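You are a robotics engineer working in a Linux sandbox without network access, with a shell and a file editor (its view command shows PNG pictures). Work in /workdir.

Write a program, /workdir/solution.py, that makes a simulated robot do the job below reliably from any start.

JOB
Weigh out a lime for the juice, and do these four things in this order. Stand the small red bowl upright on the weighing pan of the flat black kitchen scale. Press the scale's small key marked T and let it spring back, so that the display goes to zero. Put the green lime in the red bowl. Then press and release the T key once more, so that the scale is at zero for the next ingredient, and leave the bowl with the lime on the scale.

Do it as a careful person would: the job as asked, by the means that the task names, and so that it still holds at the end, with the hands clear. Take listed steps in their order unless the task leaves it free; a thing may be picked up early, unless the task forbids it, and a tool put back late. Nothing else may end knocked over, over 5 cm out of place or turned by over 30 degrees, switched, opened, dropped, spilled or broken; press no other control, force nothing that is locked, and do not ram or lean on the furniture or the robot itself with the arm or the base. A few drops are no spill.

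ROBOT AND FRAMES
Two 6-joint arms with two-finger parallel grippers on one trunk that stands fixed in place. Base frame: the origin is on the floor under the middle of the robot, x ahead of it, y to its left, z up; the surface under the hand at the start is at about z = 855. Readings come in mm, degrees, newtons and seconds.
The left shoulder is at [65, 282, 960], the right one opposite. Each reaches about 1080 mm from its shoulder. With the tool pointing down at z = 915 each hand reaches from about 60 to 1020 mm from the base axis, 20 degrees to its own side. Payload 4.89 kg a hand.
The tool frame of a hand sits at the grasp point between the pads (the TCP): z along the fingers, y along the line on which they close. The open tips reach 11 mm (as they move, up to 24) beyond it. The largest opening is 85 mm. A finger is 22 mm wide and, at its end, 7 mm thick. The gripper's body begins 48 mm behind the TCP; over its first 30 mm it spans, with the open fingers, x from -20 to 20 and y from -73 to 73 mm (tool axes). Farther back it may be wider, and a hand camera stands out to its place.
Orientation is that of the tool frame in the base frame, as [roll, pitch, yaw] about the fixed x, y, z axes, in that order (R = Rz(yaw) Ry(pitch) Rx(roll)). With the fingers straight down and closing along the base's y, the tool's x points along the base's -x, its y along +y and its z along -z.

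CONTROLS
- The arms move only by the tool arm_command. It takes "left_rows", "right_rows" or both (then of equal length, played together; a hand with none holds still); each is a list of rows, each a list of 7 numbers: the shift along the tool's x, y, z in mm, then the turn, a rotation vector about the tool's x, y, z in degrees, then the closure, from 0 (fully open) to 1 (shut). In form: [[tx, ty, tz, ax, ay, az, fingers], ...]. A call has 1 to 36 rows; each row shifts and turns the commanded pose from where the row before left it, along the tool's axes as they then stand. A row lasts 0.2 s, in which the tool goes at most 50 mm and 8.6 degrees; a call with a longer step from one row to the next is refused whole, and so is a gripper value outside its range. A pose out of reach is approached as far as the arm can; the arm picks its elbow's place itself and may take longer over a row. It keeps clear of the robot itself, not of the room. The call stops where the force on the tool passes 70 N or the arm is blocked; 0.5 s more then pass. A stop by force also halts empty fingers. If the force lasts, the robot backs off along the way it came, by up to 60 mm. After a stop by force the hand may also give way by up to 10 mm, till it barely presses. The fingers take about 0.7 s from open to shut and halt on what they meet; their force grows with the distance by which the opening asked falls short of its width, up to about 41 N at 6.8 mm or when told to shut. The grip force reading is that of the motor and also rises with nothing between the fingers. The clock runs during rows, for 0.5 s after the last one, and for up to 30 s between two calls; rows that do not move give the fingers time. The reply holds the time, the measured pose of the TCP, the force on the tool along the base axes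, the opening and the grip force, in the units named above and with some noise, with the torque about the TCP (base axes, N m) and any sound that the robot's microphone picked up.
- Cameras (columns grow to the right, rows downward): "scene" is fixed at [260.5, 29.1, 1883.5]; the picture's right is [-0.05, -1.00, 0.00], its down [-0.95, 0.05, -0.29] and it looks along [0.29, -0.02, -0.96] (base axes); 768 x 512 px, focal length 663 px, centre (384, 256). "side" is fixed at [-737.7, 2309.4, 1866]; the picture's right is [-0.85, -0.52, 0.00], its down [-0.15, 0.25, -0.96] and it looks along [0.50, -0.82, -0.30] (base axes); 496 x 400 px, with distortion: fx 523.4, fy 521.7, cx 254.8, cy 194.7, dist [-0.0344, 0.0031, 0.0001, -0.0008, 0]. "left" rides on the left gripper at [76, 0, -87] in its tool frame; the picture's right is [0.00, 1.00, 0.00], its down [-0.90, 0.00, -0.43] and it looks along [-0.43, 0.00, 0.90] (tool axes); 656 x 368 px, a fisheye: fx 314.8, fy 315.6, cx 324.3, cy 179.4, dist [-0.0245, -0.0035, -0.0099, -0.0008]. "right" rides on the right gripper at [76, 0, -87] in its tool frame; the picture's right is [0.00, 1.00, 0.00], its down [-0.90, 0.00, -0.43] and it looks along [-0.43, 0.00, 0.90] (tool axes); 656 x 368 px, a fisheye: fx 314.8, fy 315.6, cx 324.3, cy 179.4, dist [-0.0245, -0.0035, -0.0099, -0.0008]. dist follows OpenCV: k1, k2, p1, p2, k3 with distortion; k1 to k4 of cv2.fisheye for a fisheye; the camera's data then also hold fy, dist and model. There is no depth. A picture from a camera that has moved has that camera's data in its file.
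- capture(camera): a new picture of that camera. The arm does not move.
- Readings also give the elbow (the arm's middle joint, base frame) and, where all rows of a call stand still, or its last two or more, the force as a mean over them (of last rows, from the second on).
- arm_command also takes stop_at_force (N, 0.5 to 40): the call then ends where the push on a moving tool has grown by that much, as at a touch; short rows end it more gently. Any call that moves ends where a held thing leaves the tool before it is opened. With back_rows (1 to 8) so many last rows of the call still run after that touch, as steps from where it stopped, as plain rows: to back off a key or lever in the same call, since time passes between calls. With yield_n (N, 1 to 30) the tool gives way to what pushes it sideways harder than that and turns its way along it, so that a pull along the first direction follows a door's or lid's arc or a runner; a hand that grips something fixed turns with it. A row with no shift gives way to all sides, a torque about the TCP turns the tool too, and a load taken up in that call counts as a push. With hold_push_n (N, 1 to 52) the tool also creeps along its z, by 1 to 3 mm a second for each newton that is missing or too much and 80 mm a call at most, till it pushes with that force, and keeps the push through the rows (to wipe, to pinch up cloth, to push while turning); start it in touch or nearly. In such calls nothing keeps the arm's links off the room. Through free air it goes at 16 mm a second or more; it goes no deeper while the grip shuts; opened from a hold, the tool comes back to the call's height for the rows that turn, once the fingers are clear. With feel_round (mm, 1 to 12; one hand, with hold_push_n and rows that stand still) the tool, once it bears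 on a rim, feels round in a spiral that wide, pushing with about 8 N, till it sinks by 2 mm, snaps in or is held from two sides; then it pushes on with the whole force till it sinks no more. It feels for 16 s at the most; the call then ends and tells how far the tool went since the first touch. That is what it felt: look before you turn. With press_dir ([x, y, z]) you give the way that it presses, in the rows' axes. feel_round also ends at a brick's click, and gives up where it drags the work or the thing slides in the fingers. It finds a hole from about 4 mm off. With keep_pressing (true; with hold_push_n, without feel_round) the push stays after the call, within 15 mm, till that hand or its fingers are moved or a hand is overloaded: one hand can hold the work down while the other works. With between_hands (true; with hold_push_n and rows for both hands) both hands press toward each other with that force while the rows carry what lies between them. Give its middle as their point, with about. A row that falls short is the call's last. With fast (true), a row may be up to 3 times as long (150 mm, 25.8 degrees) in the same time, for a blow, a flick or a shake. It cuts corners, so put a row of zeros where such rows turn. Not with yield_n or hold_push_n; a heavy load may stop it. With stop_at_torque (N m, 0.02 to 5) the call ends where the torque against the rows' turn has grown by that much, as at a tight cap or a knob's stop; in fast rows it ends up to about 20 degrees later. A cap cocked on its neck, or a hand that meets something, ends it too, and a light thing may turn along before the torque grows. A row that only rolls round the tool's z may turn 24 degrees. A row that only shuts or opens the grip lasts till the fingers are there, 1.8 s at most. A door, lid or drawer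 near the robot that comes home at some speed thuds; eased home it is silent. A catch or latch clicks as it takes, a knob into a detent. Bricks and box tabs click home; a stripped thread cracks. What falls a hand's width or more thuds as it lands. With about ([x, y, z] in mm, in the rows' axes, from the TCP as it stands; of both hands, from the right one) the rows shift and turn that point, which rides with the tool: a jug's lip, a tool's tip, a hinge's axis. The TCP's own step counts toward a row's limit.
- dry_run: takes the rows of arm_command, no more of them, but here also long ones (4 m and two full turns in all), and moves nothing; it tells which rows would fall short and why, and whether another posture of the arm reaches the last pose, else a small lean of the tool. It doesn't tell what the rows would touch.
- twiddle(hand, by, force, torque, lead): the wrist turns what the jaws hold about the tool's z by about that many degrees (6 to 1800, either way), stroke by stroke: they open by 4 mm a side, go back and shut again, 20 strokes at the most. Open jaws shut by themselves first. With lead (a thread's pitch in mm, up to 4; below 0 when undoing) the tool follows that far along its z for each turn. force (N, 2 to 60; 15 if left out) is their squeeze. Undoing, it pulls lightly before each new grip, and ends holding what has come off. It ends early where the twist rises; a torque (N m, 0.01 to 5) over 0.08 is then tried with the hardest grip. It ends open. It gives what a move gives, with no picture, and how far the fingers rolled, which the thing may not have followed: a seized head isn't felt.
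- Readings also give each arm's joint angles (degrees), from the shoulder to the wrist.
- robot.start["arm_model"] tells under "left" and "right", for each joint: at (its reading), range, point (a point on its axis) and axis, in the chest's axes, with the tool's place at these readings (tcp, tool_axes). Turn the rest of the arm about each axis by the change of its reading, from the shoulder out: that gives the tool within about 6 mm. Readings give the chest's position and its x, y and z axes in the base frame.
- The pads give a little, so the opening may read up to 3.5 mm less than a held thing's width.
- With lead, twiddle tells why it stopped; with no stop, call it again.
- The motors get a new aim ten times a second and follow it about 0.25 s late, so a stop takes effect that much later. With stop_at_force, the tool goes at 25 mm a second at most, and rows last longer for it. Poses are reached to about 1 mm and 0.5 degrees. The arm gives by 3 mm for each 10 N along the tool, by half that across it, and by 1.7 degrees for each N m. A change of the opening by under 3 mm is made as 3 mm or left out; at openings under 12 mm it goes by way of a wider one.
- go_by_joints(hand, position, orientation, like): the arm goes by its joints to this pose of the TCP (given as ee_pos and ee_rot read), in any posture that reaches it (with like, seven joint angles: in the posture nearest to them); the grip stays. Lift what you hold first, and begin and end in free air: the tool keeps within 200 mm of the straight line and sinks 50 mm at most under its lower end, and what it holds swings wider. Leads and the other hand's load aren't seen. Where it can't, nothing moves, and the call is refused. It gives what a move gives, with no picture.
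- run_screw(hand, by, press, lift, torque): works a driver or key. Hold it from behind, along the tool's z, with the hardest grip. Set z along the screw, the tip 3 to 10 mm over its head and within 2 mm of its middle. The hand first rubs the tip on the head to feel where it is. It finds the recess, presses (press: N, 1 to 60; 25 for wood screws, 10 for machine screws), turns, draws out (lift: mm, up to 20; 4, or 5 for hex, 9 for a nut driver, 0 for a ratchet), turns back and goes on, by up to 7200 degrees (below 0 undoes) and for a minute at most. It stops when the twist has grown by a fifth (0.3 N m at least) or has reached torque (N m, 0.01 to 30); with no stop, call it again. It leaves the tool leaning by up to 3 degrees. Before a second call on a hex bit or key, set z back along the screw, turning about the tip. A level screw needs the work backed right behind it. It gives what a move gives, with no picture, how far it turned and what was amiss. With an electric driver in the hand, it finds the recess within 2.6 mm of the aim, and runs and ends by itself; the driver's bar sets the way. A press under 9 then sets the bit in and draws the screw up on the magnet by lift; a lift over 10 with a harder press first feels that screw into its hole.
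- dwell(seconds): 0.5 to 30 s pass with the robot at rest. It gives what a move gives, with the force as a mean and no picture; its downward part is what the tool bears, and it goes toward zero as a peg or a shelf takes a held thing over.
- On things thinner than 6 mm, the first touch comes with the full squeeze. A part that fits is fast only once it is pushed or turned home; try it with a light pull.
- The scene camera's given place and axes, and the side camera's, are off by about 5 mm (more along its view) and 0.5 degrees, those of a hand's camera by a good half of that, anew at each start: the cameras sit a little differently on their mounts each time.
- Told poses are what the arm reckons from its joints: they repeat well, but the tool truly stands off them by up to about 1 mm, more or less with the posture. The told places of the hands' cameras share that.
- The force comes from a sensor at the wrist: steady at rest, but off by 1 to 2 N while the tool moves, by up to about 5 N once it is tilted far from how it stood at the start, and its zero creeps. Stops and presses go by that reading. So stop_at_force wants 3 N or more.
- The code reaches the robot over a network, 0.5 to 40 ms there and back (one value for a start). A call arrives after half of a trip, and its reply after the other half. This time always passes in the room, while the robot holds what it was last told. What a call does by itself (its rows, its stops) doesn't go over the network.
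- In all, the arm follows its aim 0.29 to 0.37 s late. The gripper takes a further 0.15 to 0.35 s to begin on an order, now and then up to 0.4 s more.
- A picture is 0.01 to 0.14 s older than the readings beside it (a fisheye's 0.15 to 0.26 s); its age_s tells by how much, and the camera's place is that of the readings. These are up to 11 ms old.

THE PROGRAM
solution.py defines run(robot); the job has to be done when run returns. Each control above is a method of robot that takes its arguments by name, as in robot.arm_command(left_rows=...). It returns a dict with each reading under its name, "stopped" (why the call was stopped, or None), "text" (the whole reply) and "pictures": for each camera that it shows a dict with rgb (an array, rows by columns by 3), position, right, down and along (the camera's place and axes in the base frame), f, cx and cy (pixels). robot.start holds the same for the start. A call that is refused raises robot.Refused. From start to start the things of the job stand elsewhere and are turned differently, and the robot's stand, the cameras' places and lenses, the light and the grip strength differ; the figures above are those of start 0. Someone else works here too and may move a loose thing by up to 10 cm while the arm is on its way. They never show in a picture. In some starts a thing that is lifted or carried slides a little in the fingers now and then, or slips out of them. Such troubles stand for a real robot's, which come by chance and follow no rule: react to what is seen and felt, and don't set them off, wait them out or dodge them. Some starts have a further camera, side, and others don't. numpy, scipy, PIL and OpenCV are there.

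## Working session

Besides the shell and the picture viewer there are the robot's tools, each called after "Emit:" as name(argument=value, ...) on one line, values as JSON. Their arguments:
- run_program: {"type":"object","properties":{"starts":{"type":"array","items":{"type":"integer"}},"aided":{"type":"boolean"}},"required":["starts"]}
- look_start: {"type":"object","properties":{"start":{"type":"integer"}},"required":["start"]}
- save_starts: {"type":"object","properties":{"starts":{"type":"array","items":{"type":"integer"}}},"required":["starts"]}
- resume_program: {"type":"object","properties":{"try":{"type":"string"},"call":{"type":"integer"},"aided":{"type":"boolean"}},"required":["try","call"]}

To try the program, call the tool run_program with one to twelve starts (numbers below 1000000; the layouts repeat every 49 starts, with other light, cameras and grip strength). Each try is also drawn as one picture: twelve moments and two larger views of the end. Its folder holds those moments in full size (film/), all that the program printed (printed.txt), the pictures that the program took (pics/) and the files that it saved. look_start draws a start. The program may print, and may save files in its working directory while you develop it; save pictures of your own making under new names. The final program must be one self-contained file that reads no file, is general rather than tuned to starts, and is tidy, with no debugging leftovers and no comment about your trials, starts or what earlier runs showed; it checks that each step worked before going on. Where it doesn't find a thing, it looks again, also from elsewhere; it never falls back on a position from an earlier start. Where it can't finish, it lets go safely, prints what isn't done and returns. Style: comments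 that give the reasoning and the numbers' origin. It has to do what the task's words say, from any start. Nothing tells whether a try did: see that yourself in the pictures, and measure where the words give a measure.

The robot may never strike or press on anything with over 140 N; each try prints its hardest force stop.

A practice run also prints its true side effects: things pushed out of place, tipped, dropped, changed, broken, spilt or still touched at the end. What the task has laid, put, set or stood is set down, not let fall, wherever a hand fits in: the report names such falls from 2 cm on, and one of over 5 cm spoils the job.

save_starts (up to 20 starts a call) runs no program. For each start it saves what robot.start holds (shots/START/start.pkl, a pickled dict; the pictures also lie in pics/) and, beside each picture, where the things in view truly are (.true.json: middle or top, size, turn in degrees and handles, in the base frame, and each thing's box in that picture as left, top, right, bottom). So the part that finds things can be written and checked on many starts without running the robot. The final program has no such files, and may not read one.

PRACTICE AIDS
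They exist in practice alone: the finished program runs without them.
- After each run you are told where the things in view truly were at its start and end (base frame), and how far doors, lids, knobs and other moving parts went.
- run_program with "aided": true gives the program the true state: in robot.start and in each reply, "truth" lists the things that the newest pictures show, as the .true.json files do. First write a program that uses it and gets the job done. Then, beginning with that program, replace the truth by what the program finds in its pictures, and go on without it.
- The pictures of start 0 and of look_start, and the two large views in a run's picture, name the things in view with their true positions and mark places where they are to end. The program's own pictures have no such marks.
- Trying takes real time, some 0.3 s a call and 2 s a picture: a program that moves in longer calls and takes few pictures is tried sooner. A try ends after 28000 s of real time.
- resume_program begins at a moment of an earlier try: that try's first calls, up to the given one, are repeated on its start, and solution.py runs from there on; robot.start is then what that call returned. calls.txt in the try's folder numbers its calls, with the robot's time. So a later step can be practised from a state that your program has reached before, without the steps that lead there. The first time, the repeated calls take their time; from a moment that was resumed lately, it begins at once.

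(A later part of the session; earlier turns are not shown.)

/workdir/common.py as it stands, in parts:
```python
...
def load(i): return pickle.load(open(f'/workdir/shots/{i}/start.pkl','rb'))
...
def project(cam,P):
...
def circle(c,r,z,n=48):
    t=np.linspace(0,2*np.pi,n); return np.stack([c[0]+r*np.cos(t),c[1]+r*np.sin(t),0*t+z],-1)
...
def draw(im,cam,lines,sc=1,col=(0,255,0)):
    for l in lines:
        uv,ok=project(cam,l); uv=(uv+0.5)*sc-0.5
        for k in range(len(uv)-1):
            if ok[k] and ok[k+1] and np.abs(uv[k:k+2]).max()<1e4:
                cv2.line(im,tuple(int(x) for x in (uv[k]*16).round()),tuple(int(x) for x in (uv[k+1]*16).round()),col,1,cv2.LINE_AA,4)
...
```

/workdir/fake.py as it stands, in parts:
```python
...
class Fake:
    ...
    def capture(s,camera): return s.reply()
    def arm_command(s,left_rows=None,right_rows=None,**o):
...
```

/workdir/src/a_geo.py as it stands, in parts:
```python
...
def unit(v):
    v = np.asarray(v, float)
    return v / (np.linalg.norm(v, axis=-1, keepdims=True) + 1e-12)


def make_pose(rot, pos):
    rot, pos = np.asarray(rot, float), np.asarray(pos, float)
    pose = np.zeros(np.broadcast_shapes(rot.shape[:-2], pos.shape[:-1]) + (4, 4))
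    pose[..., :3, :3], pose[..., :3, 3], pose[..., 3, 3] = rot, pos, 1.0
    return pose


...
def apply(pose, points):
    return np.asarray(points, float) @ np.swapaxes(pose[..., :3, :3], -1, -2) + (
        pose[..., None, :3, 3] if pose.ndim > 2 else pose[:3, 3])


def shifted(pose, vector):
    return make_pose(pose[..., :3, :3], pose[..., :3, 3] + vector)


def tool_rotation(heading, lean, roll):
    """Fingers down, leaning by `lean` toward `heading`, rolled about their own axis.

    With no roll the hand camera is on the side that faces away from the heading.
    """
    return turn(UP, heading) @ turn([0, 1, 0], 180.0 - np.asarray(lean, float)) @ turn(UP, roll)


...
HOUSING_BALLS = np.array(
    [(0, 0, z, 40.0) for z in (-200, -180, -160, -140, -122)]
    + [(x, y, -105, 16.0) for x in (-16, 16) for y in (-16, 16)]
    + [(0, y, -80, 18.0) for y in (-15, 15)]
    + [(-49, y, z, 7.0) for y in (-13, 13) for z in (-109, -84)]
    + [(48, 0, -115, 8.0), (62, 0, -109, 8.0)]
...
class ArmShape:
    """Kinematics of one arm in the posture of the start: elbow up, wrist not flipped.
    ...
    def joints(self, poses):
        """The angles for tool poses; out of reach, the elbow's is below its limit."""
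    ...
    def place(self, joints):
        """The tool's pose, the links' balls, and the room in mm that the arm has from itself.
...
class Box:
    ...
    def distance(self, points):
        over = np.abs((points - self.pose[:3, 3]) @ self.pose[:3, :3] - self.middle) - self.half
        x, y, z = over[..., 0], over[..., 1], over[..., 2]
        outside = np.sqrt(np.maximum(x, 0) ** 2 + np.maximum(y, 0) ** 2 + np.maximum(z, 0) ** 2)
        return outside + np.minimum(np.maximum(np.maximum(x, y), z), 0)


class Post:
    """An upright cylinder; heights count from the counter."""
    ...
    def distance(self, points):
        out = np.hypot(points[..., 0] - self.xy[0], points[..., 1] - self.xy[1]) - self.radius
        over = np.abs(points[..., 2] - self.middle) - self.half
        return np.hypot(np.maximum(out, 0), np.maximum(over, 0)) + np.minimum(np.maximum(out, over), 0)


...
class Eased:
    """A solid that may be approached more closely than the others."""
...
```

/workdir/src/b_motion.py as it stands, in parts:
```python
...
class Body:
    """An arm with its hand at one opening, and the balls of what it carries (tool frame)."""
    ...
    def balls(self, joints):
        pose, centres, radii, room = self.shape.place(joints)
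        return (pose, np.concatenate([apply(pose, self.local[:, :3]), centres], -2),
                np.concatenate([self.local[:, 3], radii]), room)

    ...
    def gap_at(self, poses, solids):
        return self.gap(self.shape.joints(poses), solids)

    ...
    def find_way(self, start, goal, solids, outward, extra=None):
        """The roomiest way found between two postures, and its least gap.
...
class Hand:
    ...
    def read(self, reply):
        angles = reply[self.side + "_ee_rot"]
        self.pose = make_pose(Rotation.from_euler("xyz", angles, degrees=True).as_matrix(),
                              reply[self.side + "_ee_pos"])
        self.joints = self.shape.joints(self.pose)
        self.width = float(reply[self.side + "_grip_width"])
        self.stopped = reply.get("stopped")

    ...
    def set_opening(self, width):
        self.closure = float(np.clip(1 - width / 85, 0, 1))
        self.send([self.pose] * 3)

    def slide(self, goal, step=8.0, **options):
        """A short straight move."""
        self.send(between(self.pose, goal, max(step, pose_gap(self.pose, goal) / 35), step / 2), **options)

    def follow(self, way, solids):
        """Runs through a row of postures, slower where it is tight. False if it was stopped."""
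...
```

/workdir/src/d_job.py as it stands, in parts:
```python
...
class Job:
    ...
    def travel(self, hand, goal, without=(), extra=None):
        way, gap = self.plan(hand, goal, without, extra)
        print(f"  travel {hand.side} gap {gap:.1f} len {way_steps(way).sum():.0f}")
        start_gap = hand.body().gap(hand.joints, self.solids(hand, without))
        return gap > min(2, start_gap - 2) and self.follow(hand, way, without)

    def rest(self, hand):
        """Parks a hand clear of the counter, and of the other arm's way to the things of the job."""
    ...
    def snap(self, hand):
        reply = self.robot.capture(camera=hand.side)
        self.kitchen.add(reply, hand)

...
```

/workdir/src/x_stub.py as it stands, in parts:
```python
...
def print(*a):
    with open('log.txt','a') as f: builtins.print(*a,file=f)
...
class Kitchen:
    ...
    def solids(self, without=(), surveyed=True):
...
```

View /workdir/v/b.png

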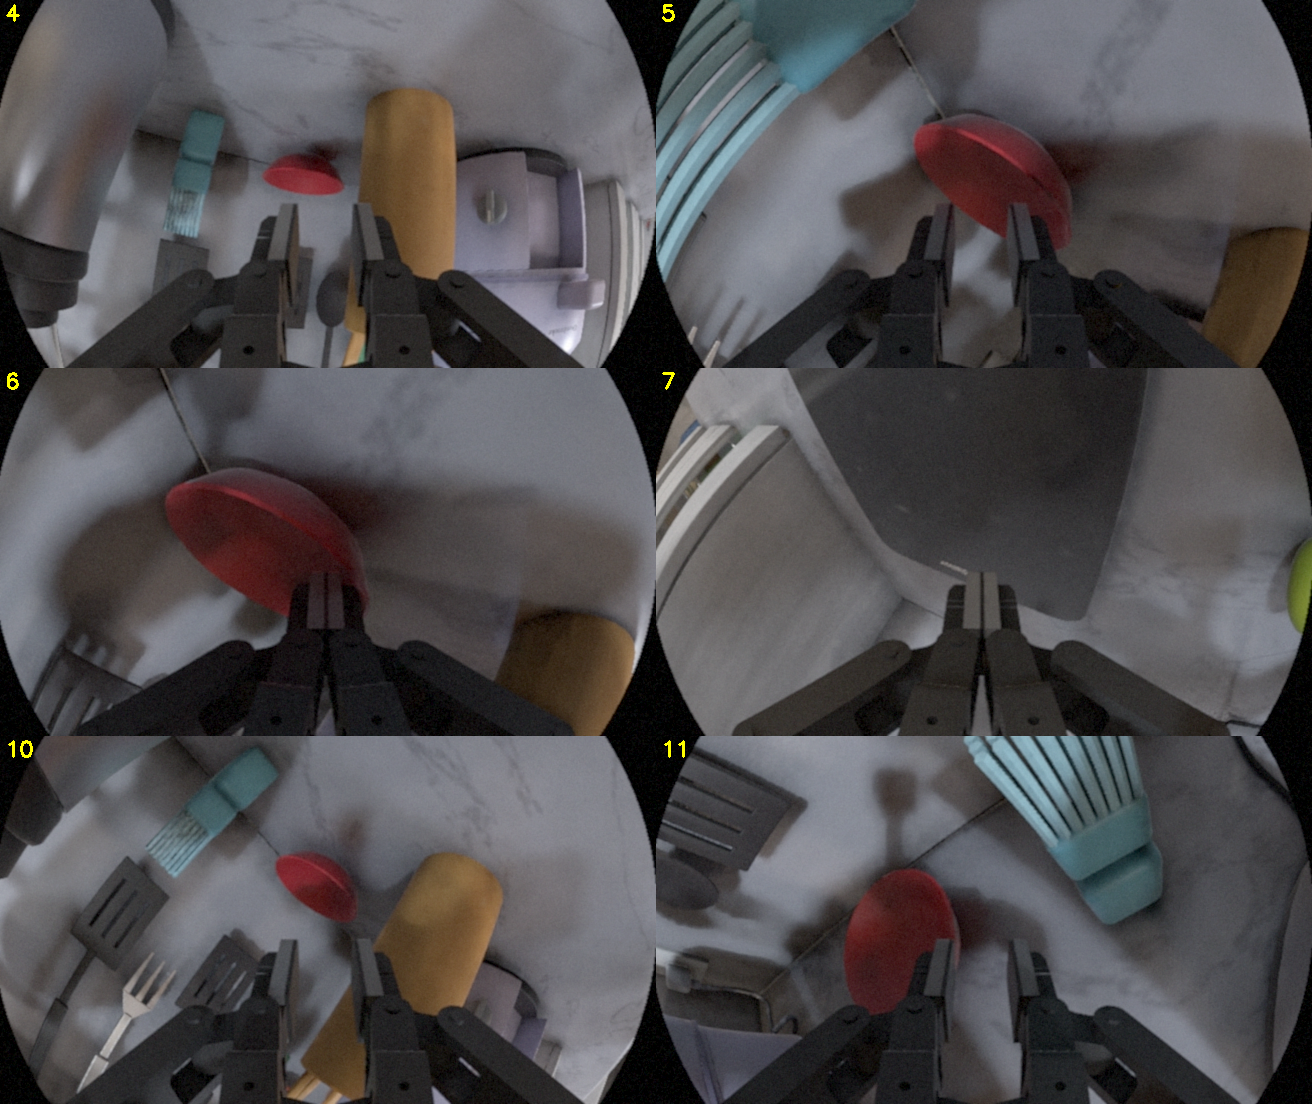

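```bash
cd /workdir; ls runs/008_start62/film; grep -n . runs/008_start62/calls.txt | sed -n 14,26p; cat > t4.py <<'E'
import pickle,sys
from common import *
exec(open('src/a_geo.py').read()); exec(open('src/b_motion.py').read())
st=load(13); sh=ArmShape(st['arm_model']['left'],np.array(st['chest position']))
V=pickle.load(open('runs/008_start62/views.pkl','rb'))
for t in V[4]['truth']:
    if t['name'] in('wooden turner','wooden spoon','utensil holder','pastry brush','dip bowl'): print(t)
for k in (5,6):
    j=sh.joints(V[k]['tool']); print(np.degrees(j).round(), V[k]['tool'][:3,2].round(2))
    p,c,r,room=Body(sh,22).balls(j)
    for s in (Post((772,390),37,0,210),Post((772,390),60,205,315)):
        d=s.distance(c)-r; o=np.argsort(d)[:5]; print([(int(i),c[i].round().tolist(),r[i],round(d[i])) for i in o])
    print(len(c),c[-15:].round())
E
python3 t4.py
```

```text
00_0s.png
01_13s.png
02_40s.png
03_52s.png
04_72s.png
05_88s.png
06_102s.png
07_128s.png
08_145s.png
09_164s.png
10_183s.png
11_195s.png
14:14 39.6 s capture
15:15 46.3 s arm_command
16:16 46.3 s capture
17:17 49.5 s arm_command
18:18 51.1 s arm_command
19:19 52.3 s arm_command
20:20 52.4 s capture
21:21 63.9 s arm_command
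22:22 71.5 s arm_command
23:23 71.5 s capture
24:24 72.6 s arm_command
25:25 78.2 s arm_command
26:26 79.8 s arm_command
{'name': 'dip bowl', 'centre': [935.0, 362.0, 871.0], 'size': [100.0, 95.0, 31.0], 'yaw': 12.0, 'tilt': 0, 'foot_top_z': [855.0, 886.0]}
{'name': 'wooden spoon', 'centre': [781.0, 372.0, 1000.0], 'size': [52.0, 268.0, 7.0], 'yaw': -85.0, 'tilt': 89, 'foot_top_z': [864.0, 1137.0]}
{'name': 'utensil holder', 'centre': [772.0, 390.0, 940.0], 'size': [74.0, 74.0, 170.0], 'yaw': -90.0, 'tilt': 0, 'foot_top_z': [855.0, 1025.0]}
{'name': 'wooden turner', 'centre': [771.0, 390.0, 1012.0], 'size': [60.0, 290.0, 7.0], 'yaw': -90.0, 'tilt': 90, 'foot_top_z': [867.0, 1157.0]}
{'name': 'wooden spoon', 'centre': [758.0, 407.0, 1016.0], 'size': [52.0, 298.0, 7.0], 'yaw': -90.0, 'tilt': 90, 'foot_top_z': [864.0, 1167.0]}
{'name': 'pastry brush', 'centre': [890.0, 235.0, 915.0], 'size': [36.0, 30.0, 120.0], 'yaw': -90.0, 'tilt': 0, 'foot_top_z': [855.0, 975.0]}
[  3.  46.  83. 173. 112.  70.] [ 0.67  0.34 -0.66]
[(30, [808.0, 337.0, 939.0], np.float64(9.0), 18), (88, [671.0, 381.0, 1013.0], np.float64(46.0), 19), (57, [817.0, 344.0, 1012.0], np.float64(7.0), 20), (89, [672.0, 409.0, 1013.0], np.float64(42.0), 23), (90, [670.0, 378.0, 1013.0], np.float64(42.0), 23)]
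[(88, [671.0, 381.0, 1013.0], np.float64(46.0), 17), (45, [777.0, 272.0, 1042.0], np.float64(40.0), 21), (89, [672.0, 409.0, 1013.0], np.float64(42.0), 21), (46, [790.0, 279.0, 1029.0], np.float64(40.0), 21), (90, [670.0, 378.0, 1013.0], np.float64(42.0), 21)]
104 [[ 672.  409. 1013.]
 [ 670.  378. 1013.]
 [ 669.  347. 1013.]
 [ 667.  316. 1013.]
 [ 666.  286. 1013.]
 [ 664.  255. 1013.]
 [ 645.  256.  995.]
 [ 663.  255. 1013.]
 [ 681.  254. 1031.]
 [ 699.  253. 1048.]
 [ 717.  252. 1066.]
 [ 735.  251. 1083.]
 [ 718.  242. 1101.]
 [ 733.  250. 1085.]
 [ 749.  258. 1070.]]
[  3.  47.  80. 160. 119.  83.] [ 0.51  0.46 -0.73]
[(30, [796.0, 344.0, 922.0], np.float64(9.0), 6), (57, [809.0, 356.0, 994.0], np.float64(7.0), 6), (88, [682.0, 381.0, 1019.0], np.float64(46.0), 7), (32, [810.0, 349.0, 915.0], np.float64(9.0), 9), (58, [822.0, 368.0, 976.0], np.float64(7.0), 10)]
[(88, [682.0, 381.0, 1019.0], np.float64(46.0), 5), (89, [683.0, 408.0, 1019.0], np.float64(42.0), 9), (90, [682.0, 378.0, 1019.0], np.float64(42.0), 10), (87, [653.0, 382.0, 1040.0], np.float64(46.0), 16), (91, [680.0, 347.0, 1019.0], np.float64(42.0), 17)]
104 [[ 683.  408. 1019.]
 [ 682.  378. 1019.]
 [ 680.  347. 1019.]
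 [ 679.  316. 1019.]
 [ 677.  285. 1019.]
 [ 675.  254. 1019.]
 [ 654.  255. 1004.]
 [ 675.  254. 1018.]
 [ 696.  253. 1032.]
 [ 717.  252. 1046.]
 [ 738.  251. 1060.]
 [ 759.  250. 1074.]
 [ 745.  238. 1093.]
 [ 757.  248. 1076.]
 [ 769.  259. 1060.]]
```

View /workdir/runs/008_start62/film.png

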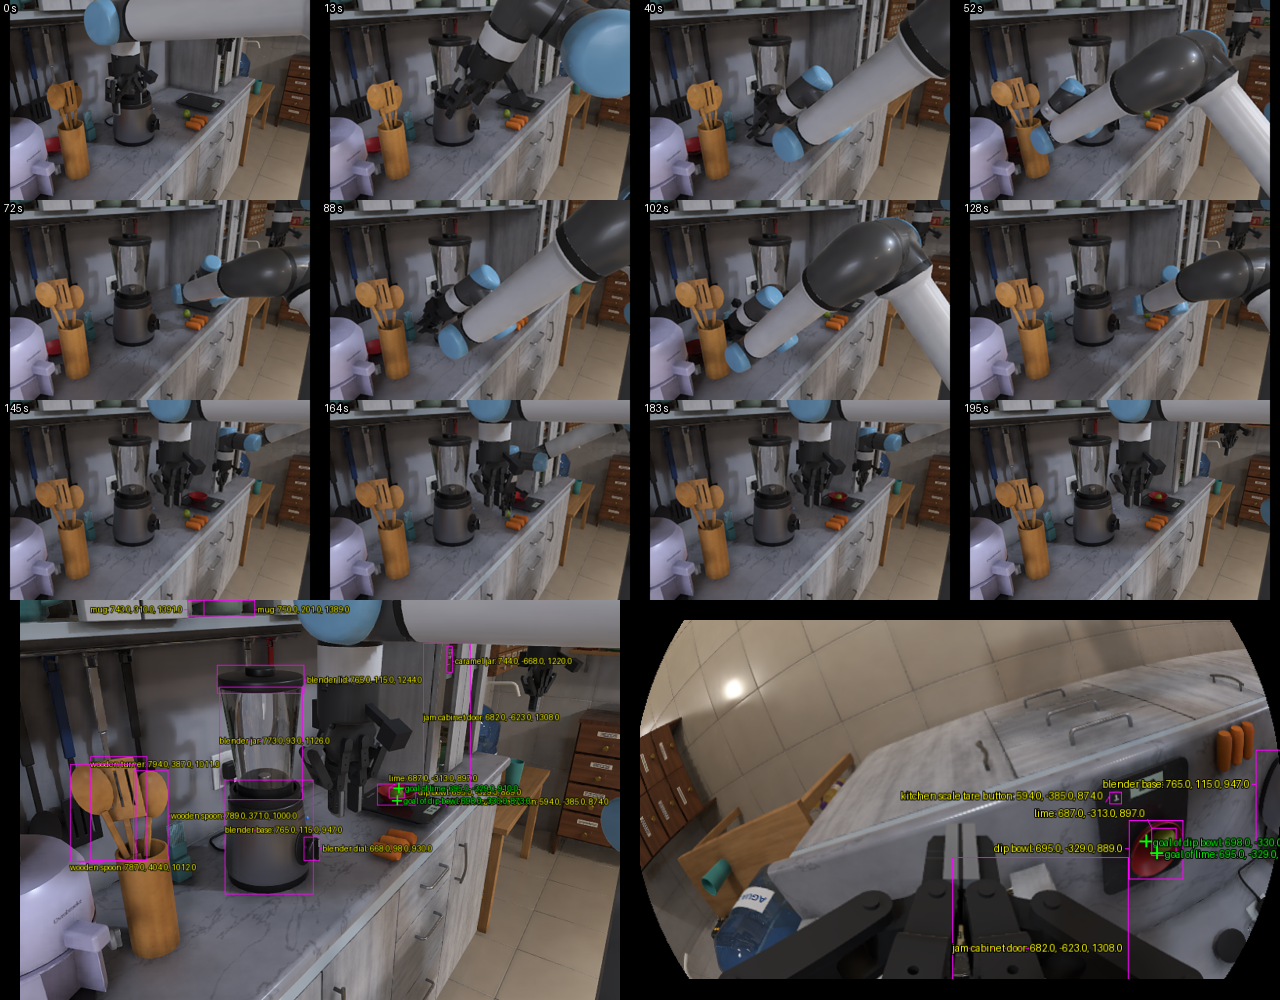

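```bash
cd /workdir; cat > t5.py <<'E'
import pickle,sys,json
from common import *
exec(open('src/a_geo.py').read()); exec(open('src/b_motion.py').read())
st=load(13); sh=ArmShape(st['arm_model']['left'],np.array(st['chest position']))
V=pickle.load(open('runs/008_start62/views.pkl','rb'))
cam=json.load(open('runs/008_start62/pics/000_scene.json')); print(cam)
out=[]
for f,k in (('03_52s',6),('06_102s',12)):
    im=cv2.imread(f'runs/008_start62/film/{f}.png'); print(im.shape)
    im=cv2.resize(((im/255.)**0.7*255).astype(np.uint8),None,fx=2,fy=2,interpolation=cv2.INTER_CUBIC)
    j=sh.joints(V[k]['tool']); p,c,r,room=sh.place(j)
    for cc,rr in zip(c,r):
        uv,_=project(cam,cc); d=(cc-cam['position'])@np.array(cam['along'])
        cv2.circle(im,tuple(int(x) for x in uv*2),int(2*rr*cam['f']/d),(0,255,0),1)
    draw(im,cam,[circle((772,390),37,z) for z in (855,1025)],2,(255,0,255))
    out.append(im[100:900,:1300][::1])
cv2.imwrite('v/a.png',out[0])
E
python3 t5.py; python3 - <<'E'
import sys; sys.path.insert(0,'/workdir')
from common import *
m=load(13)['arm_model']['left']
for k in m: print(k,np.round(m[k],2).tolist())
E
```

```text
{'position': [204.9, 761.8, 1367.5], 'right': [-0.8269, -0.5623, 0.0], 'down': [-0.2171, 0.3192, -0.9225], 'along': [0.5187, -0.7628, -0.386], 'f': 611.3, 'cx': 384.0, 'cy': 256.0, 'age_s': 0.078}
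(400, 640, 3)
(400, 640, 3)
at [-47.2, -16.5, 0.0, 110.19, 93.7, 90.0, -47.16]
range [[-170.0, 170.0], [-95.0, 112.0], [0.0, 0.0], [2.0, 164.0], [-66.0, 273.0], [-170.0, 170.0], [-175.0, 175.0]]
point [[60.0, 420.0, 0.0], [161.3, 326.2, 0.0], [161.3, 326.2, 0.0], [-16.9, 326.7, 407.5], [248.9, 613.7, 382.3], [342.1, 527.4, 382.3], [410.1, 600.8, 282.3]]
axis [[0.0, 0.0, -1.0], [-0.73, 0.68, 0.0], [0.0, 0.0, 0.0], [-0.73, 0.68, 0.0], [0.73, -0.68, 0.0], [0.68, 0.73, 0.0], [-0.0, -0.0, 1.0]]Traceback (most recent call last):
  File "<stdin>", line 4, in <module>
    return _wrapfunc(a, 'round', decimals=decimals, out=out)
    return _wrapit(obj, method, *args, **kwds)
    result = getattr(arr, method)(*args, **kwds)
numpy._core._exceptions._UFuncOutputCastingError: Cannot cast ufunc 'multiply' output from dtype('float64') to dtype('bool') with casting rule 'same_kind'
```

View /workdir/v/a.png

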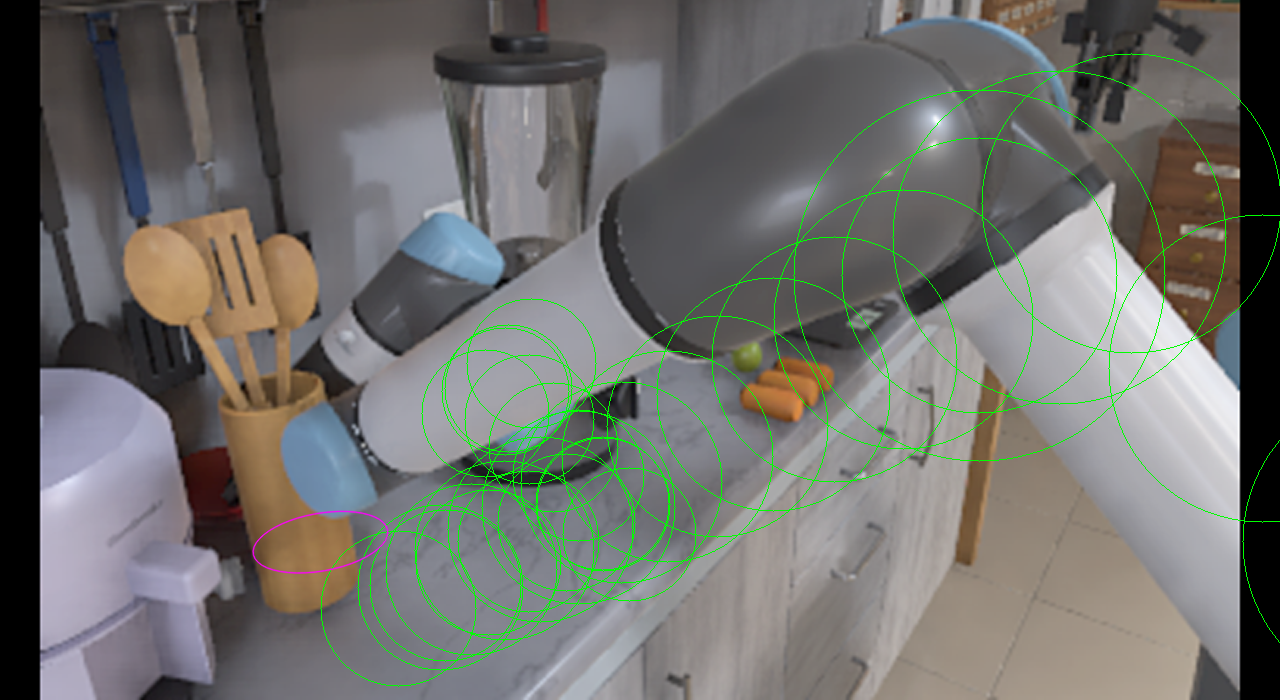

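```bash
cd /workdir; cat > t5.py <<'E'
import pickle,sys,json
from common import *
exec(open('src/a_geo.py').read()); exec(open('src/b_motion.py').read())
st=load(13); sh=ArmShape(st['arm_model']['left'],np.array(st['chest position']))
V=pickle.load(open('runs/008_start62/views.pkl','rb'))
cam=json.load(open('runs/008_start62/pics/000_scene.json'))
out=[]
for f,k in (('03_52s',6),('06_102s',12)):
    im=cv2.imread(f'runs/008_start62/film/{f}.png')[:,20:620]
    im=cv2.resize(((im/255.)**0.7*255).astype(np.uint8),(768*3,512*3),interpolation=cv2.INTER_CUBIC)
    j=sh.joints(V[k]['tool']); p,c,r,room=sh.place(j)
    for cc,rr in list(zip(c,r))[12:]:
        uv,_=project(cam,cc); d=(cc-cam['position'])@np.array(cam['along'])
        cv2.circle(im,tuple(int(x) for x in uv*3),int(3*rr*cam['f']/d),(0,255,0),1)
    draw(im,cam,[circle((772,390),37,z) for z in (855,1025)],3,(255,0,255))
    out.append(im[500:1450,150:1000] if k==6 else im[500:1450,150:1000])
cv2.imwrite('v/a.png',cv2.resize(np.hstack(out),None,fx=0.8,fy=0.8,interpolation=cv2.INTER_AREA))
E
python3 t5.py
```

```text
(no output)
```

View /workdir/v/a.png

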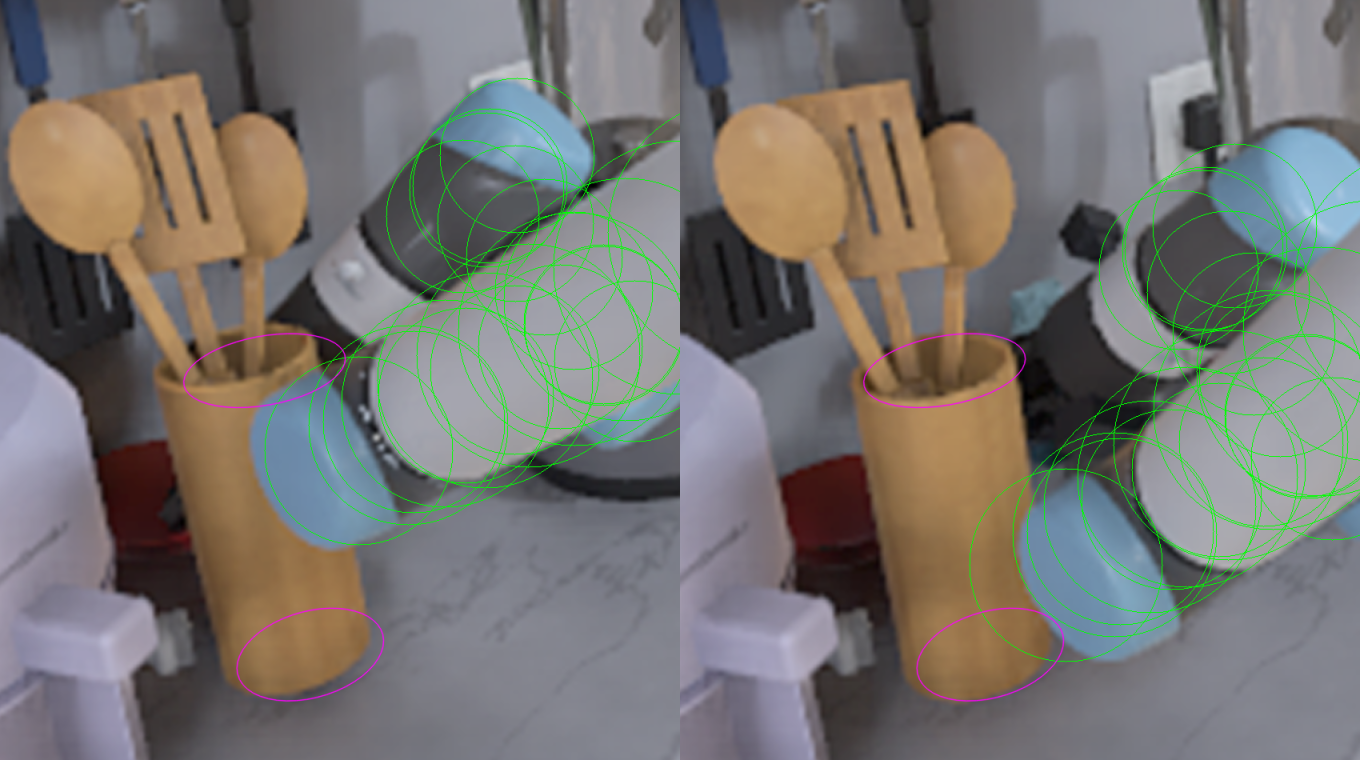

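```bash
cd /workdir; cat > src/x_probe.py <<'E'

def run(robot):
    def pose(r): return make_pose(Rotation.from_euler("xyz", r["left_ee_rot"], degrees=True).as_matrix(), r["left_ee_pos"])
    def where(r):
        t=r['truth']; t=t['things'] if isinstance(t,dict) else t
        return [(x['centre'],x['tilt']) for x in t if x['name']=='utensil holder']
    print(list(robot.start.keys()))
    r=robot.start; P=pose(r)
    for k in range(14):
        d=P[:3,:3].T@np.array([2.0,0,0])
        r=robot.arm_command(left_rows=[[*d,0,0,0,0.74]]); P=pose(r)
        print(P[:3,3],r['left_joint angles'],r['left_elbow'],where(r),r['left_ft_force'])
        w=where(r)
        if w and w[0][1]>=3: break
E
cat src/a_geo.py src/x_probe.py > solution.py
```

```text
(no output)
```

Emit:
resume_program(try="008_start62", call=15, aided=true)

```text
start 62: the program ran to its end; ended at 50 s after 4 calls; force stops 0; side effects: wooden turner was pushed out of place; wooden spoon was pushed out of place; spoon holder is still touched; picture: runs/009_start62/film.png
truly, at the start (base frame, mm): dip bowl middle [935.0, 362.0, 871.0], turned 12.0 degrees; kitchen scale pan top [698.0, -330.0, 873.0], turned -90.0 degrees; kitchen scale tare button middle [594.0, -385.0, 874.0], slid to -0.0 (shut 0.0, open 2.0); lime middle [667.0, -147.0, 876.0], turned 89.0 degrees; wooden turner middle [771.0, 390.0, 1012.0], turned -90.0 degrees; wooden spoon middle [781.0, 372.0, 1000.0], turned -85.0 degrees; wooden spoon middle [758.0, 407.0, 1016.0], turned -90.0 degrees; blender jar middle [773.0, 93.0, 1126.0], turned -70.0 degrees; utensil holder middle [772.0, 390.0, 940.0], turned -90.0 degrees; blender dial middle [668.0, 98.0, 930.0], turned to 0.0 degrees (shut 0.0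, open 90.0); blender lid middle [765.0, 115.0, 1244.0], turned -70.0 degrees; blender base middle [765.0, 115.0, 947.0], turned -80.0 degrees; juicer dial middle [752.0, 471.0, 925.0], turned to 0.0 degrees (shut 0.0, open 60.0); carrot piece middle [596.0, -150.0, 870.0], turned -90.0 degrees; pastry brush middle [890.0, 235.0, 915.0], turned -90.0 degrees; carrot piece middle [596.0, -110.0, 870.0], turned -90.0 degrees
truly, at the end (base frame, mm): dip bowl middle [935.0, 362.0, 871.0], turned 12.0 degrees; kitchen scale pan top [698.0, -330.0, 873.0], turned -90.0 degrees; kitchen scale tare button middle [594.0, -385.0, 874.0], slid to -0.0 (shut 0.0, open 2.0); lime middle [667.0, -147.0, 876.0], turned 89.0 degrees; pastry brush middle [890.0, 235.0, 915.0], turned -90.0 degrees; utensil holder middle [776.0, 390.0, 942.0], turned -89.0 degrees; wooden spoon middle [792.0, 373.0, 1001.0], turned -123.0 degrees; slotted turner middle [961.0, 368.0, 1130.0], turned -90.0 degrees; wooden spoon middle [790.0, 410.0, 1015.0], turned -105.0 degrees; wooden turner middle [790.0, 390.0, 1013.0], turned -115.0 degrees; egg turner middle [961.0, 240.0, 1135.0], turned -90.0 degrees; juicer dial middle [752.0, 471.0, 925.0], turned to 0.0 degrees (shut 0.0, open 60.0); serving spoon middle [961.0, 433.0, 1136.0], turned -90.0 degrees; serving fork middle [961.0, 304.0, 1160.0], turned -90.0 degrees; blender base middle [765.0, 115.0, 947.0], turned -80.0 degrees; juicer middle [779.0, 567.0, 1015.0], turned -70.0 degrees
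truly, parts that move: kitchen scale tare button slides from 0 (shut) to 2 (open) mm: -0 at the start, -0 to -0 on the way, -0 at the end; blender dial turns from 0 (shut) to 90 (open) degrees: 0 at the start, 0 to 0 on the way, 0 at the end; juicer dial turns from 0 (shut) to 60 (open) degrees: 0 at the start, 0 to 0 on the way, 0 at the end; jam cabinet door turns from 0 (shut) to 92 (open) degrees: 0 at the start, 0 to 0 on the way, 0 at the end
['stopped', 'text', 't', 'left_ee_pos', 'left_ee_rot', 'left_ft_force', 'left_torque', 'left_grip_width', 'left_gripper_force', 'left_joint angles', 'left_elbow', 'right_ee_pos', 'right_ee_rot', 'right_ft_force', 'right_torque', 'right_grip_width', 'right_gripper_force', 'right_joint angles', 'right_elbow', "left joints allow a turn about the tool's z of", 'chest position', 'chest axes', 'truth', 'pictures', 'arm_model']
[898.  333.7 923.1] [3.0, 45.9, 0.0, 82.3, 172.5, 112.1, 69.6] [364.0, 397.0, 1256.0] [([773.0, 390.0, 940.0], 0)] [-0.3, -0.5, 0.4]
[900.3 334.  923.3] [2.9, 46.1, 0.0, 81.9, 172.3, 112.1, 69.6] [364.9, 396.9, 1255.1] [([774.0, 390.0, 941.0], 1)] [-0.8, -0.7, 1.3]
[901.7 333.6 923.4] [2.9, 46.2, 0.0, 81.6, 172.2, 112.1, 69.6] [366.1, 397.0, 1254.0] [([775.0, 390.0, 941.0], 2)] [-1.0, -0.7, 0.9]
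[903.7 334.  923.2] [2.9, 46.5, 0.0, 81.1, 171.9, 112.1, 69.6] [367.0, 397.0, 1253.2] [([776.0, 390.0, 942.0], 3)] [-0.7, -0.5, 0.7]
```

```bash
cd /workdir
cat > src/x_probe.py <<'E'

def run(robot):
    import time
    job=Job(robot); K=job.kitchen
    for h in job.hands: h.slide(shifted(h.pose,[-120,0,0]),20.0)
    job.snap(job.hands[0]); job.surveyed=True
    hand=job.hands[0]; job.rest(job.hands[1]); hand.set_opening(22)
    rnd=np.random.default_rng(SEED)
    last={}
    def cmd(d):
        r=robot.arm_command(left_rows=[[*map(float,hand.pose[:3,:3].T@d),0,0,0,hand.closure]]); hand.read(r); last['r']=r
        t=r['truth']; t=t['things'] if isinstance(t,dict) else t
        w=[x for x in t if x['name']=='utensil holder']
        return np.array(w[0]['centre']) if w else None
    hold=K.poses['holder'][:3,3].copy()
    look=make_pose(tool_rotation(0,25,0),hold+[-300,0,300]); job.travel(hand,look); job.snap(hand)
    body=hand.body(22); nl=len(body.local)
    # part labels
    lab=np.array(['finger']*(nl-len(HOUSING_BALLS))+['flange']*5+['housing']*6+['block']*4+['cam']*10+['upper']*8+['fore']*10+['foreend']*2+['w1']*6+['w2']*6+['w3']*3)
    out=[]
    for part,kind in PLAN:
        S=job.solids(hand,('holder',)); H=Post(hold,37,0,170); spoons=Post(hold,62,200,320)
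        probe=H if kind=='H' else S[0].solid
        others=S+[spoons] if kind=='H' else S[1:]+[spoons,H]
        for attempt in range(60):
            n=3000
            J=np.radians(np.column_stack([rnd.uniform(-25,35,n),rnd.uniform(15,55,n),rnd.uniform(70,135,n),rnd.uniform(-40,260,n),rnd.uniform(20,160,n),rnd.uniform(-165,165,n)]))
            p,c,r,room=body.balls(J); d=probe.distance(c)-r
            mine=np.where(lab==part,d,999).min(1); rest=np.where(np.isin(lab,NEAR[part]),999,d).min(1)
            ok=np.flatnonzero((mine>30)&(mine<55)&(rest>mine+14)&(room>20))
            if not len(ok): continue
            good=None
            for k in ok:
                i=np.argmin(np.where(lab==part,d[k],999))
                g=np.array([probe.distance(c[k,i]+e)-probe.distance(c[k,i]) for e in np.eye(3)*0.1]); dirn=-unit(g)
                if kind=='H' and abs(dirn[2])>0.01 or kind=='C' and (dirn[2]>-0.999 or (c[k,i]-K.frame[:3,3])@K.frame[:3,0]<45): continue
                ends=np.stack([p[k],shifted(p[k],dirn*(mine[k]+8))])
                if body.gap_at(ends,others).min()>26 and np.abs(hand.shape.joints(p[k])-J[k]).max()<0.01: good=k; break
            if good is None: continue
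            allS=[Eased(s,-12) for s in others+[probe]]
            way,gap=body.find_way(hand.joints,J[good],allS,job.outward)
            if gap>8: break
        else:
            print('no config',part,kind); continue
        if not hand.follow(way,[]): print('stopped',hand.stopped); continue
        w0=cmd(dirn*(mine[good]-30)); p0=hand.pose.copy(); gone=0
        for step in range(24):
            w=cmd(dirn*1.7); gone+=1.7
            lag=gone-(hand.pose[:3,3]-p0[:3,3])@dirn
            f=np.linalg.norm(last['r']['left_ft_force'])
            if kind=='H' and np.abs(w-w0).max()>=1 or kind=='C' and lag>2.6 or hand.stopped: break
        pp,cc,rr,_=body.balls(hand.joints)
        print('PROBE',part,kind,'model gap',round((probe.distance(cc)-rr).min(),1),np.degrees(hand.joints).round(),w0,w,round(lag,1),last['r']['left_ft_force'],hand.stopped)
        out.append(dict(part=part,kind=kind,pose=hand.pose.copy(),joints=hand.joints,read=last['r']['left_joint angles'],w0=w0,w=w,dirn=dirn,lag=lag,force=last['r']['left_ft_force']))
        pickle.dump(out,open('probes.pkl','wb'))
        w=cmd(-dirn*(gone+8))
        if kind=='H': w=cmd(0*dirn); hold=np.array([w[0],w[1],855.])
NEAR={'foreend':['foreend','fore','w1'],'w1':['w1','foreend','w2'],'w2':['w2','w1','w3'],'w3':['w3','w2','flange'],'flange':['flange','w3','housing'],'cam':['cam'],'block':['block','housing','flange'],'housing':['housing','flange','finger','block'],'finger':['finger']}
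SEED=1
PLAN=[(p,'H') for p in ['foreend']*8+['w1']*8+['w2']*8+['w3']*8+['flange']*4+['cam']*4]
E
python3 - <<'E'
s=open('/workdir/src/b_motion.py').read()
s="\n".join(l for l in s.split("\n") if "# DEBUG" not in l)
open('/tmp/b.py','w').write(s)
E
cat src/a_geo.py /tmp/b.py src/x_stub.py src/d_job.py src/x_probe.py > solution.py; python3 -c "
exec(open('solution.py').read()); print(len(HOUSING_BALLS))"
```

```text
(no output)
```

Emit:
run_program(starts=[0], aided=true)

```text
start 0: the program ran to its end; ended at 154 s after 116 calls; force stops 0; side effects: none; picture: runs/010_start0/film.png
truly, at the start (base frame, mm): dip bowl middle [825.0, 370.0, 871.0], turned -90.0 degrees; kitchen scale pan top [648.0, -280.0, 873.0], turned -90.0 degrees; kitchen scale tare button middle [544.0, -335.0, 874.0], slid to -0.0 (shut 0.0, open 2.0); lime middle [627.0, -156.0, 876.0], turned 177.0 degrees; blender lid middle [715.0, 165.0, 1244.0], turned -70.0 degrees; blender jar middle [723.0, 143.0, 1126.0], turned -70.0 degrees; wooden turner middle [721.0, 440.0, 1012.0], turned -90.0 degrees; wooden spoon middle [731.0, 422.0, 1000.0], turned -85.0 degrees; wooden spoon middle [708.0, 457.0, 1016.0], turned -90.0 degrees; mug middle [700.0, 251.0, 1389.0], turned -125.0 degrees; mug middle [693.0, 360.0, 1391.0], turned -115.0 degrees; blender dial middle [618.0, 148.0, 930.0], turned to 0.0 degrees (shut 0.0, open 90.0); blender base middle [715.0, 165.0, 947.0], turned -80.0 degrees; utensil holder middle [722.0, 440.0, 940.0], turned -90.0 degrees; carrot piece middle [546.0, -100.0, 870.0], turned -90.0 degrees; kitchen scale middle [630.0, -280.0, 864.0], turned -90.0 degrees
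truly, at the end (base frame, mm): dip bowl middle [825.0, 370.0, 871.0], turned -90.0 degrees; kitchen scale pan top [648.0, -280.0, 873.0], turned -90.0 degrees; kitchen scale tare button middle [544.0, -335.0, 874.0], slid to -0.0 (shut 0.0, open 2.0); lime middle [627.0, -156.0, 876.0], turned 177.0 degrees; wooden spoon middle [727.0, 421.0, 1000.0], turned -93.0 degrees; blender base middle [715.0, 165.0, 947.0], turned -80.0 degrees; pastry brush middle [840.0, 285.0, 915.0], turned -90.0 degrees; utensil holder middle [722.0, 440.0, 940.0], turned -90.0 degrees; wooden turner middle [719.0, 439.0, 1012.0], turned -95.0 degrees; wooden spoon middle [708.0, 456.0, 1016.0], turned -76.0 degrees; blender jar middle [723.0, 143.0, 1126.0], turned -70.0 degrees; blender dial middle [618.0, 148.0, 930.0], turned to 0.0 degrees (shut 0.0, open 90.0); egg turner middle [911.0, 290.0, 1135.0], turned -90.0 degrees; juicer dial middle [702.0, 521.0, 925.0], turned to 0.0 degrees (shut 0.0, open 60.0); slotted turner middle [911.0, 418.0, 1130.0], turned -90.0 degrees; serving fork middle [911.0, 354.0, 1160.0], turned -90.0 degrees
truly, parts that move: kitchen scale tare button slides from 0 (shut) to 2 (open) mm: -0 at the start, -0 to -0 on the way, -0 at the end; blender dial turns from 0 (shut) to 90 (open) degrees: 0 at the start, 0 to 0 on the way, 0 at the end; jam cabinet door turns from 0 (shut) to 92 (open) degrees: 0 at the start, 0 to 0 on the way, 0 at the end; juicer dial turns from 0 (shut) to 60 (open) degrees: 0 at the start, 0 to 0 on the way, 0 at the end
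```

```bash
cd /workdir; grep -v see runs/010_start0/log.txt | cut -c1-170
```

```text
  travel right gap 16.0 len 481
  travel left gap 16.0 len 480
no config foreend H
no config foreend H
no config foreend H
no config foreend H
no config foreend H
no config foreend H
no config foreend H
no config foreend H
no config w1 H
no config w1 H
no config w1 H
no config w1 H
no config w1 H
no config w1 H
no config w1 H
no config w1 H
no config w2 H
no config w2 H
no config w2 H
no config w2 H
no config w2 H
no config w2 H
no config w2 H
no config w2 H
no config w3 H
no config w3 H
no config w3 H
no config w3 H
no config w3 H
no config w3 H
no config w3 H
no config w3 H
no config flange H
no config flange H
no config flange H
no config flange H
PROBE cam H model gap -6.1 [ -19.   21.  124.  171.   42. -135.] [722. 440. 940.] [723. 440. 940.] 0.2 [-1.3, -0.3, -1.0] None
PROBE cam H model gap -9.0 [ -18.   20.  124.  169.   52. -163.] [722. 440. 940.] [723. 440. 940.] 1.0 [-2.3, -0.1, -0.8] None
PROBE cam H model gap -10.1 [ -11.   23.  122.  185.   70. -125.] [722. 440. 940.] [723. 441. 940.] 0.2 [-0.5, -1.1, -0.8] None
PROBE cam H model gap -9.4 [-10.  36. 118. 226.  70. -95.] [722. 440. 940.] [723. 441. 940.] -0.5 [-1.2, -0.7, -0.6] None
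```

```bash
cd /workdir; python3 - <<'E'
s=open('src/x_probe.py').read()
s=s.replace('''            p,c,r,room=body.balls(J); d=probe''','''            ids=np.flatnonzero(lab==part); pick=rnd.choice(ids,n)
            a=np.radians(rnd.uniform(120,280,n))
            for it in range(3):
                p,c,r,room=body.balls(J)
                if it==0:
                    if kind=='H': want=hold+np.column_stack([np.cos(a)*(37+r[pick]+40),np.sin(a)*(37+r[pick]+40),rnd.uniform(60,135,n)])
                    else: want=apply(K.frame,np.column_stack([rnd.uniform(50,110,n),rnd.uniform(520,800,n),r[pick]+40]))
                J=hand.shape.joints(shifted(p,want-c[np.arange(n),pick]))
            p,c,r,room=body.balls(J); d=probe''').replace("range(60)","range(12)").replace("n=3000","n=2000").replace("min()>26","min()>22")
s=s.replace("PLAN=[(p,'H') for p in ['foreend']*8+['w1']*8+['w2']*8+['w3']*8+['flange']*4+['cam']*4]","PLAN=[(p,'H') for p in ['foreend']*8+['w1']*6+['w2']*8+['w3']*8+['flange']*3]+[(p,'C') for p in ['foreend']*3+['w2']*4+['w3']*4]")
open('src/x_probe.py','w').write(s)
E
cat src/a_geo.py /tmp/b.py src/x_stub.py src/d_job.py src/x_probe.py > solution.py
```

```text
(no output)
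```

Emit:
run_program(starts=[0], aided=true)

```text
start 0: the program crashed; ended at 35 s after 11 calls; force stops 0; side effects: none; picture: runs/011_start0/film.png
truly, at the start (base frame, mm): dip bowl middle [825.0, 370.0, 871.0], turned -90.0 degrees; kitchen scale pan top [648.0, -280.0, 873.0], turned -90.0 degrees; kitchen scale tare button middle [544.0, -335.0, 874.0], slid to -0.0 (shut 0.0, open 2.0); lime middle [627.0, -156.0, 876.0], turned 177.0 degrees; blender lid middle [715.0, 165.0, 1244.0], turned -70.0 degrees; blender jar middle [723.0, 143.0, 1126.0], turned -70.0 degrees; wooden turner middle [721.0, 440.0, 1012.0], turned -90.0 degrees; wooden spoon middle [731.0, 422.0, 1000.0], turned -85.0 degrees; wooden spoon middle [708.0, 457.0, 1016.0], turned -90.0 degrees; mug middle [700.0, 251.0, 1389.0], turned -125.0 degrees; mug middle [693.0, 360.0, 1391.0], turned -115.0 degrees; blender dial middle [618.0, 148.0, 930.0], turned to 0.0 degrees (shut 0.0, open 90.0); blender base middle [715.0, 165.0, 947.0], turned -80.0 degrees; utensil holder middle [722.0, 440.0, 940.0], turned -90.0 degrees; carrot piece middle [546.0, -100.0, 870.0], turned -90.0 degrees; kitchen scale middle [630.0, -280.0, 864.0], turned -90.0 degrees
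truly, at the end (base frame, mm): dip bowl middle [825.0, 370.0, 871.0], turned -90.0 degrees; kitchen scale pan top [648.0, -280.0, 873.0], turned -90.0 degrees; kitchen scale tare button middle [544.0, -335.0, 874.0], slid to -0.0 (shut 0.0, open 2.0); lime middle [627.0, -156.0, 876.0], turned 177.0 degrees; blender lid middle [715.0, 165.0, 1244.0], turned -70.0 degrees; blender jar middle [723.0, 143.0, 1126.0], turned -70.0 degrees; wooden turner middle [721.0, 440.0, 1012.0], turned -90.0 degrees; mug middle [700.0, 251.0, 1389.0], turned -125.0 degrees; jam cabinet door middle [632.0, -573.0, 1308.0], turned to 0.0 degrees (shut 0.0, open 92.0); mug middle [693.0, 360.0, 1391.0], turned -115.0 degrees; wooden spoon middle [708.0, 457.0, 1016.0], turned -90.0 degrees; blender dial middle [618.0, 148.0, 930.0], turned to 0.0 degrees (shut 0.0, open 90.0); wooden spoon middle [731.0, 422.0, 1000.0], turned -85.0 degrees; blender base middle [715.0, 165.0, 947.0], turned -80.0 degrees; tea cup middle [710.0, 264.0, 1469.0], turned -90.0 degrees; herb tea box middle [702.0, 71.0, 1381.0], turned -83.0 degrees
truly, parts that move: kitchen scale tare button slides from 0 (shut) to 2 (open) mm: -0 at the start, -0 to -0 on the way, -0 at the end; blender dial turns from 0 (shut) to 90 (open) degrees: 0 at the start, 0 to 0 on the way, 0 at the end; jam cabinet door turns from 0 (shut) to 92 (open) degrees: 0 at the start, 0 to 0 on the way, 0 at the end; juicer dial turns from 0 (shut) to 60 (open) degrees: 0 at the start, 0 to 0 on the way, 0 at the end
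Traceback (most recent call last):
  File "solution.py", line 1014, in run
    if kind=='H' and np.abs(w-w0).max()>=1 or kind=='C' and lag>2.6 or hand.stopped: break
                            ~^~~
TypeError: unsupported operand type(s) for -: 'NoneType' and 'NoneType'
```

```bash
cd /workdir; grep -v see runs/011_start0/log.txt | cut -c1-150
```

```text
  travel right gap 16.0 len 481
  travel left gap 16.0 len 480
```

```bash
cd /workdir; python3 - <<'E'
s=open('src/x_probe.py').read()
s=s.replace('''        w0=cmd(dirn*(mine[good]-30)); p0''','''        w0=cmd(dirn*(mine[good]-30))
        for cam in ('scene','side','left','right'):
            if w0 is None and kind=='H': robot.capture(camera=cam); w0=cmd(0*dirn)
        if w0 is None and kind=='H': print('hidden'); continue
        p0''').replace("; p0=hand","\n        p0=hand").replace("        p0=hand.pose.copy()","        p0=hand.pose.copy()")
s=s.replace("if kind=='H' and np.abs(w-w0).max()>=1","if kind=='H' and (w is None or np.abs(w-w0).max()>=1)")
s=s.replace("if kind=='H': w=cmd(0*dirn); hold=np.array([w[0],w[1],855.])","w=cmd(0*dirn)\n        if w is not None: hold=np.array([w[0],w[1],855.])")
s=s.replace("job.travel(hand,look); job.snap(hand)","job.travel(hand,look); job.snap(hand); robot.capture(camera='scene')")
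open('src/x_probe.py','w').write(s)
E
cat src/a_geo.py /tmp/b.py src/x_stub.py src/d_job.py src/x_probe.py > solution.py; python3 -m py_compile solution.py; grep -n "p0" src/x_probe.py
```

```text
58:        p0=hand.pose.copy(); gone=0
61:            lag=gone-(hand.pose[:3,3]-p0[:3,3])@dirn
```

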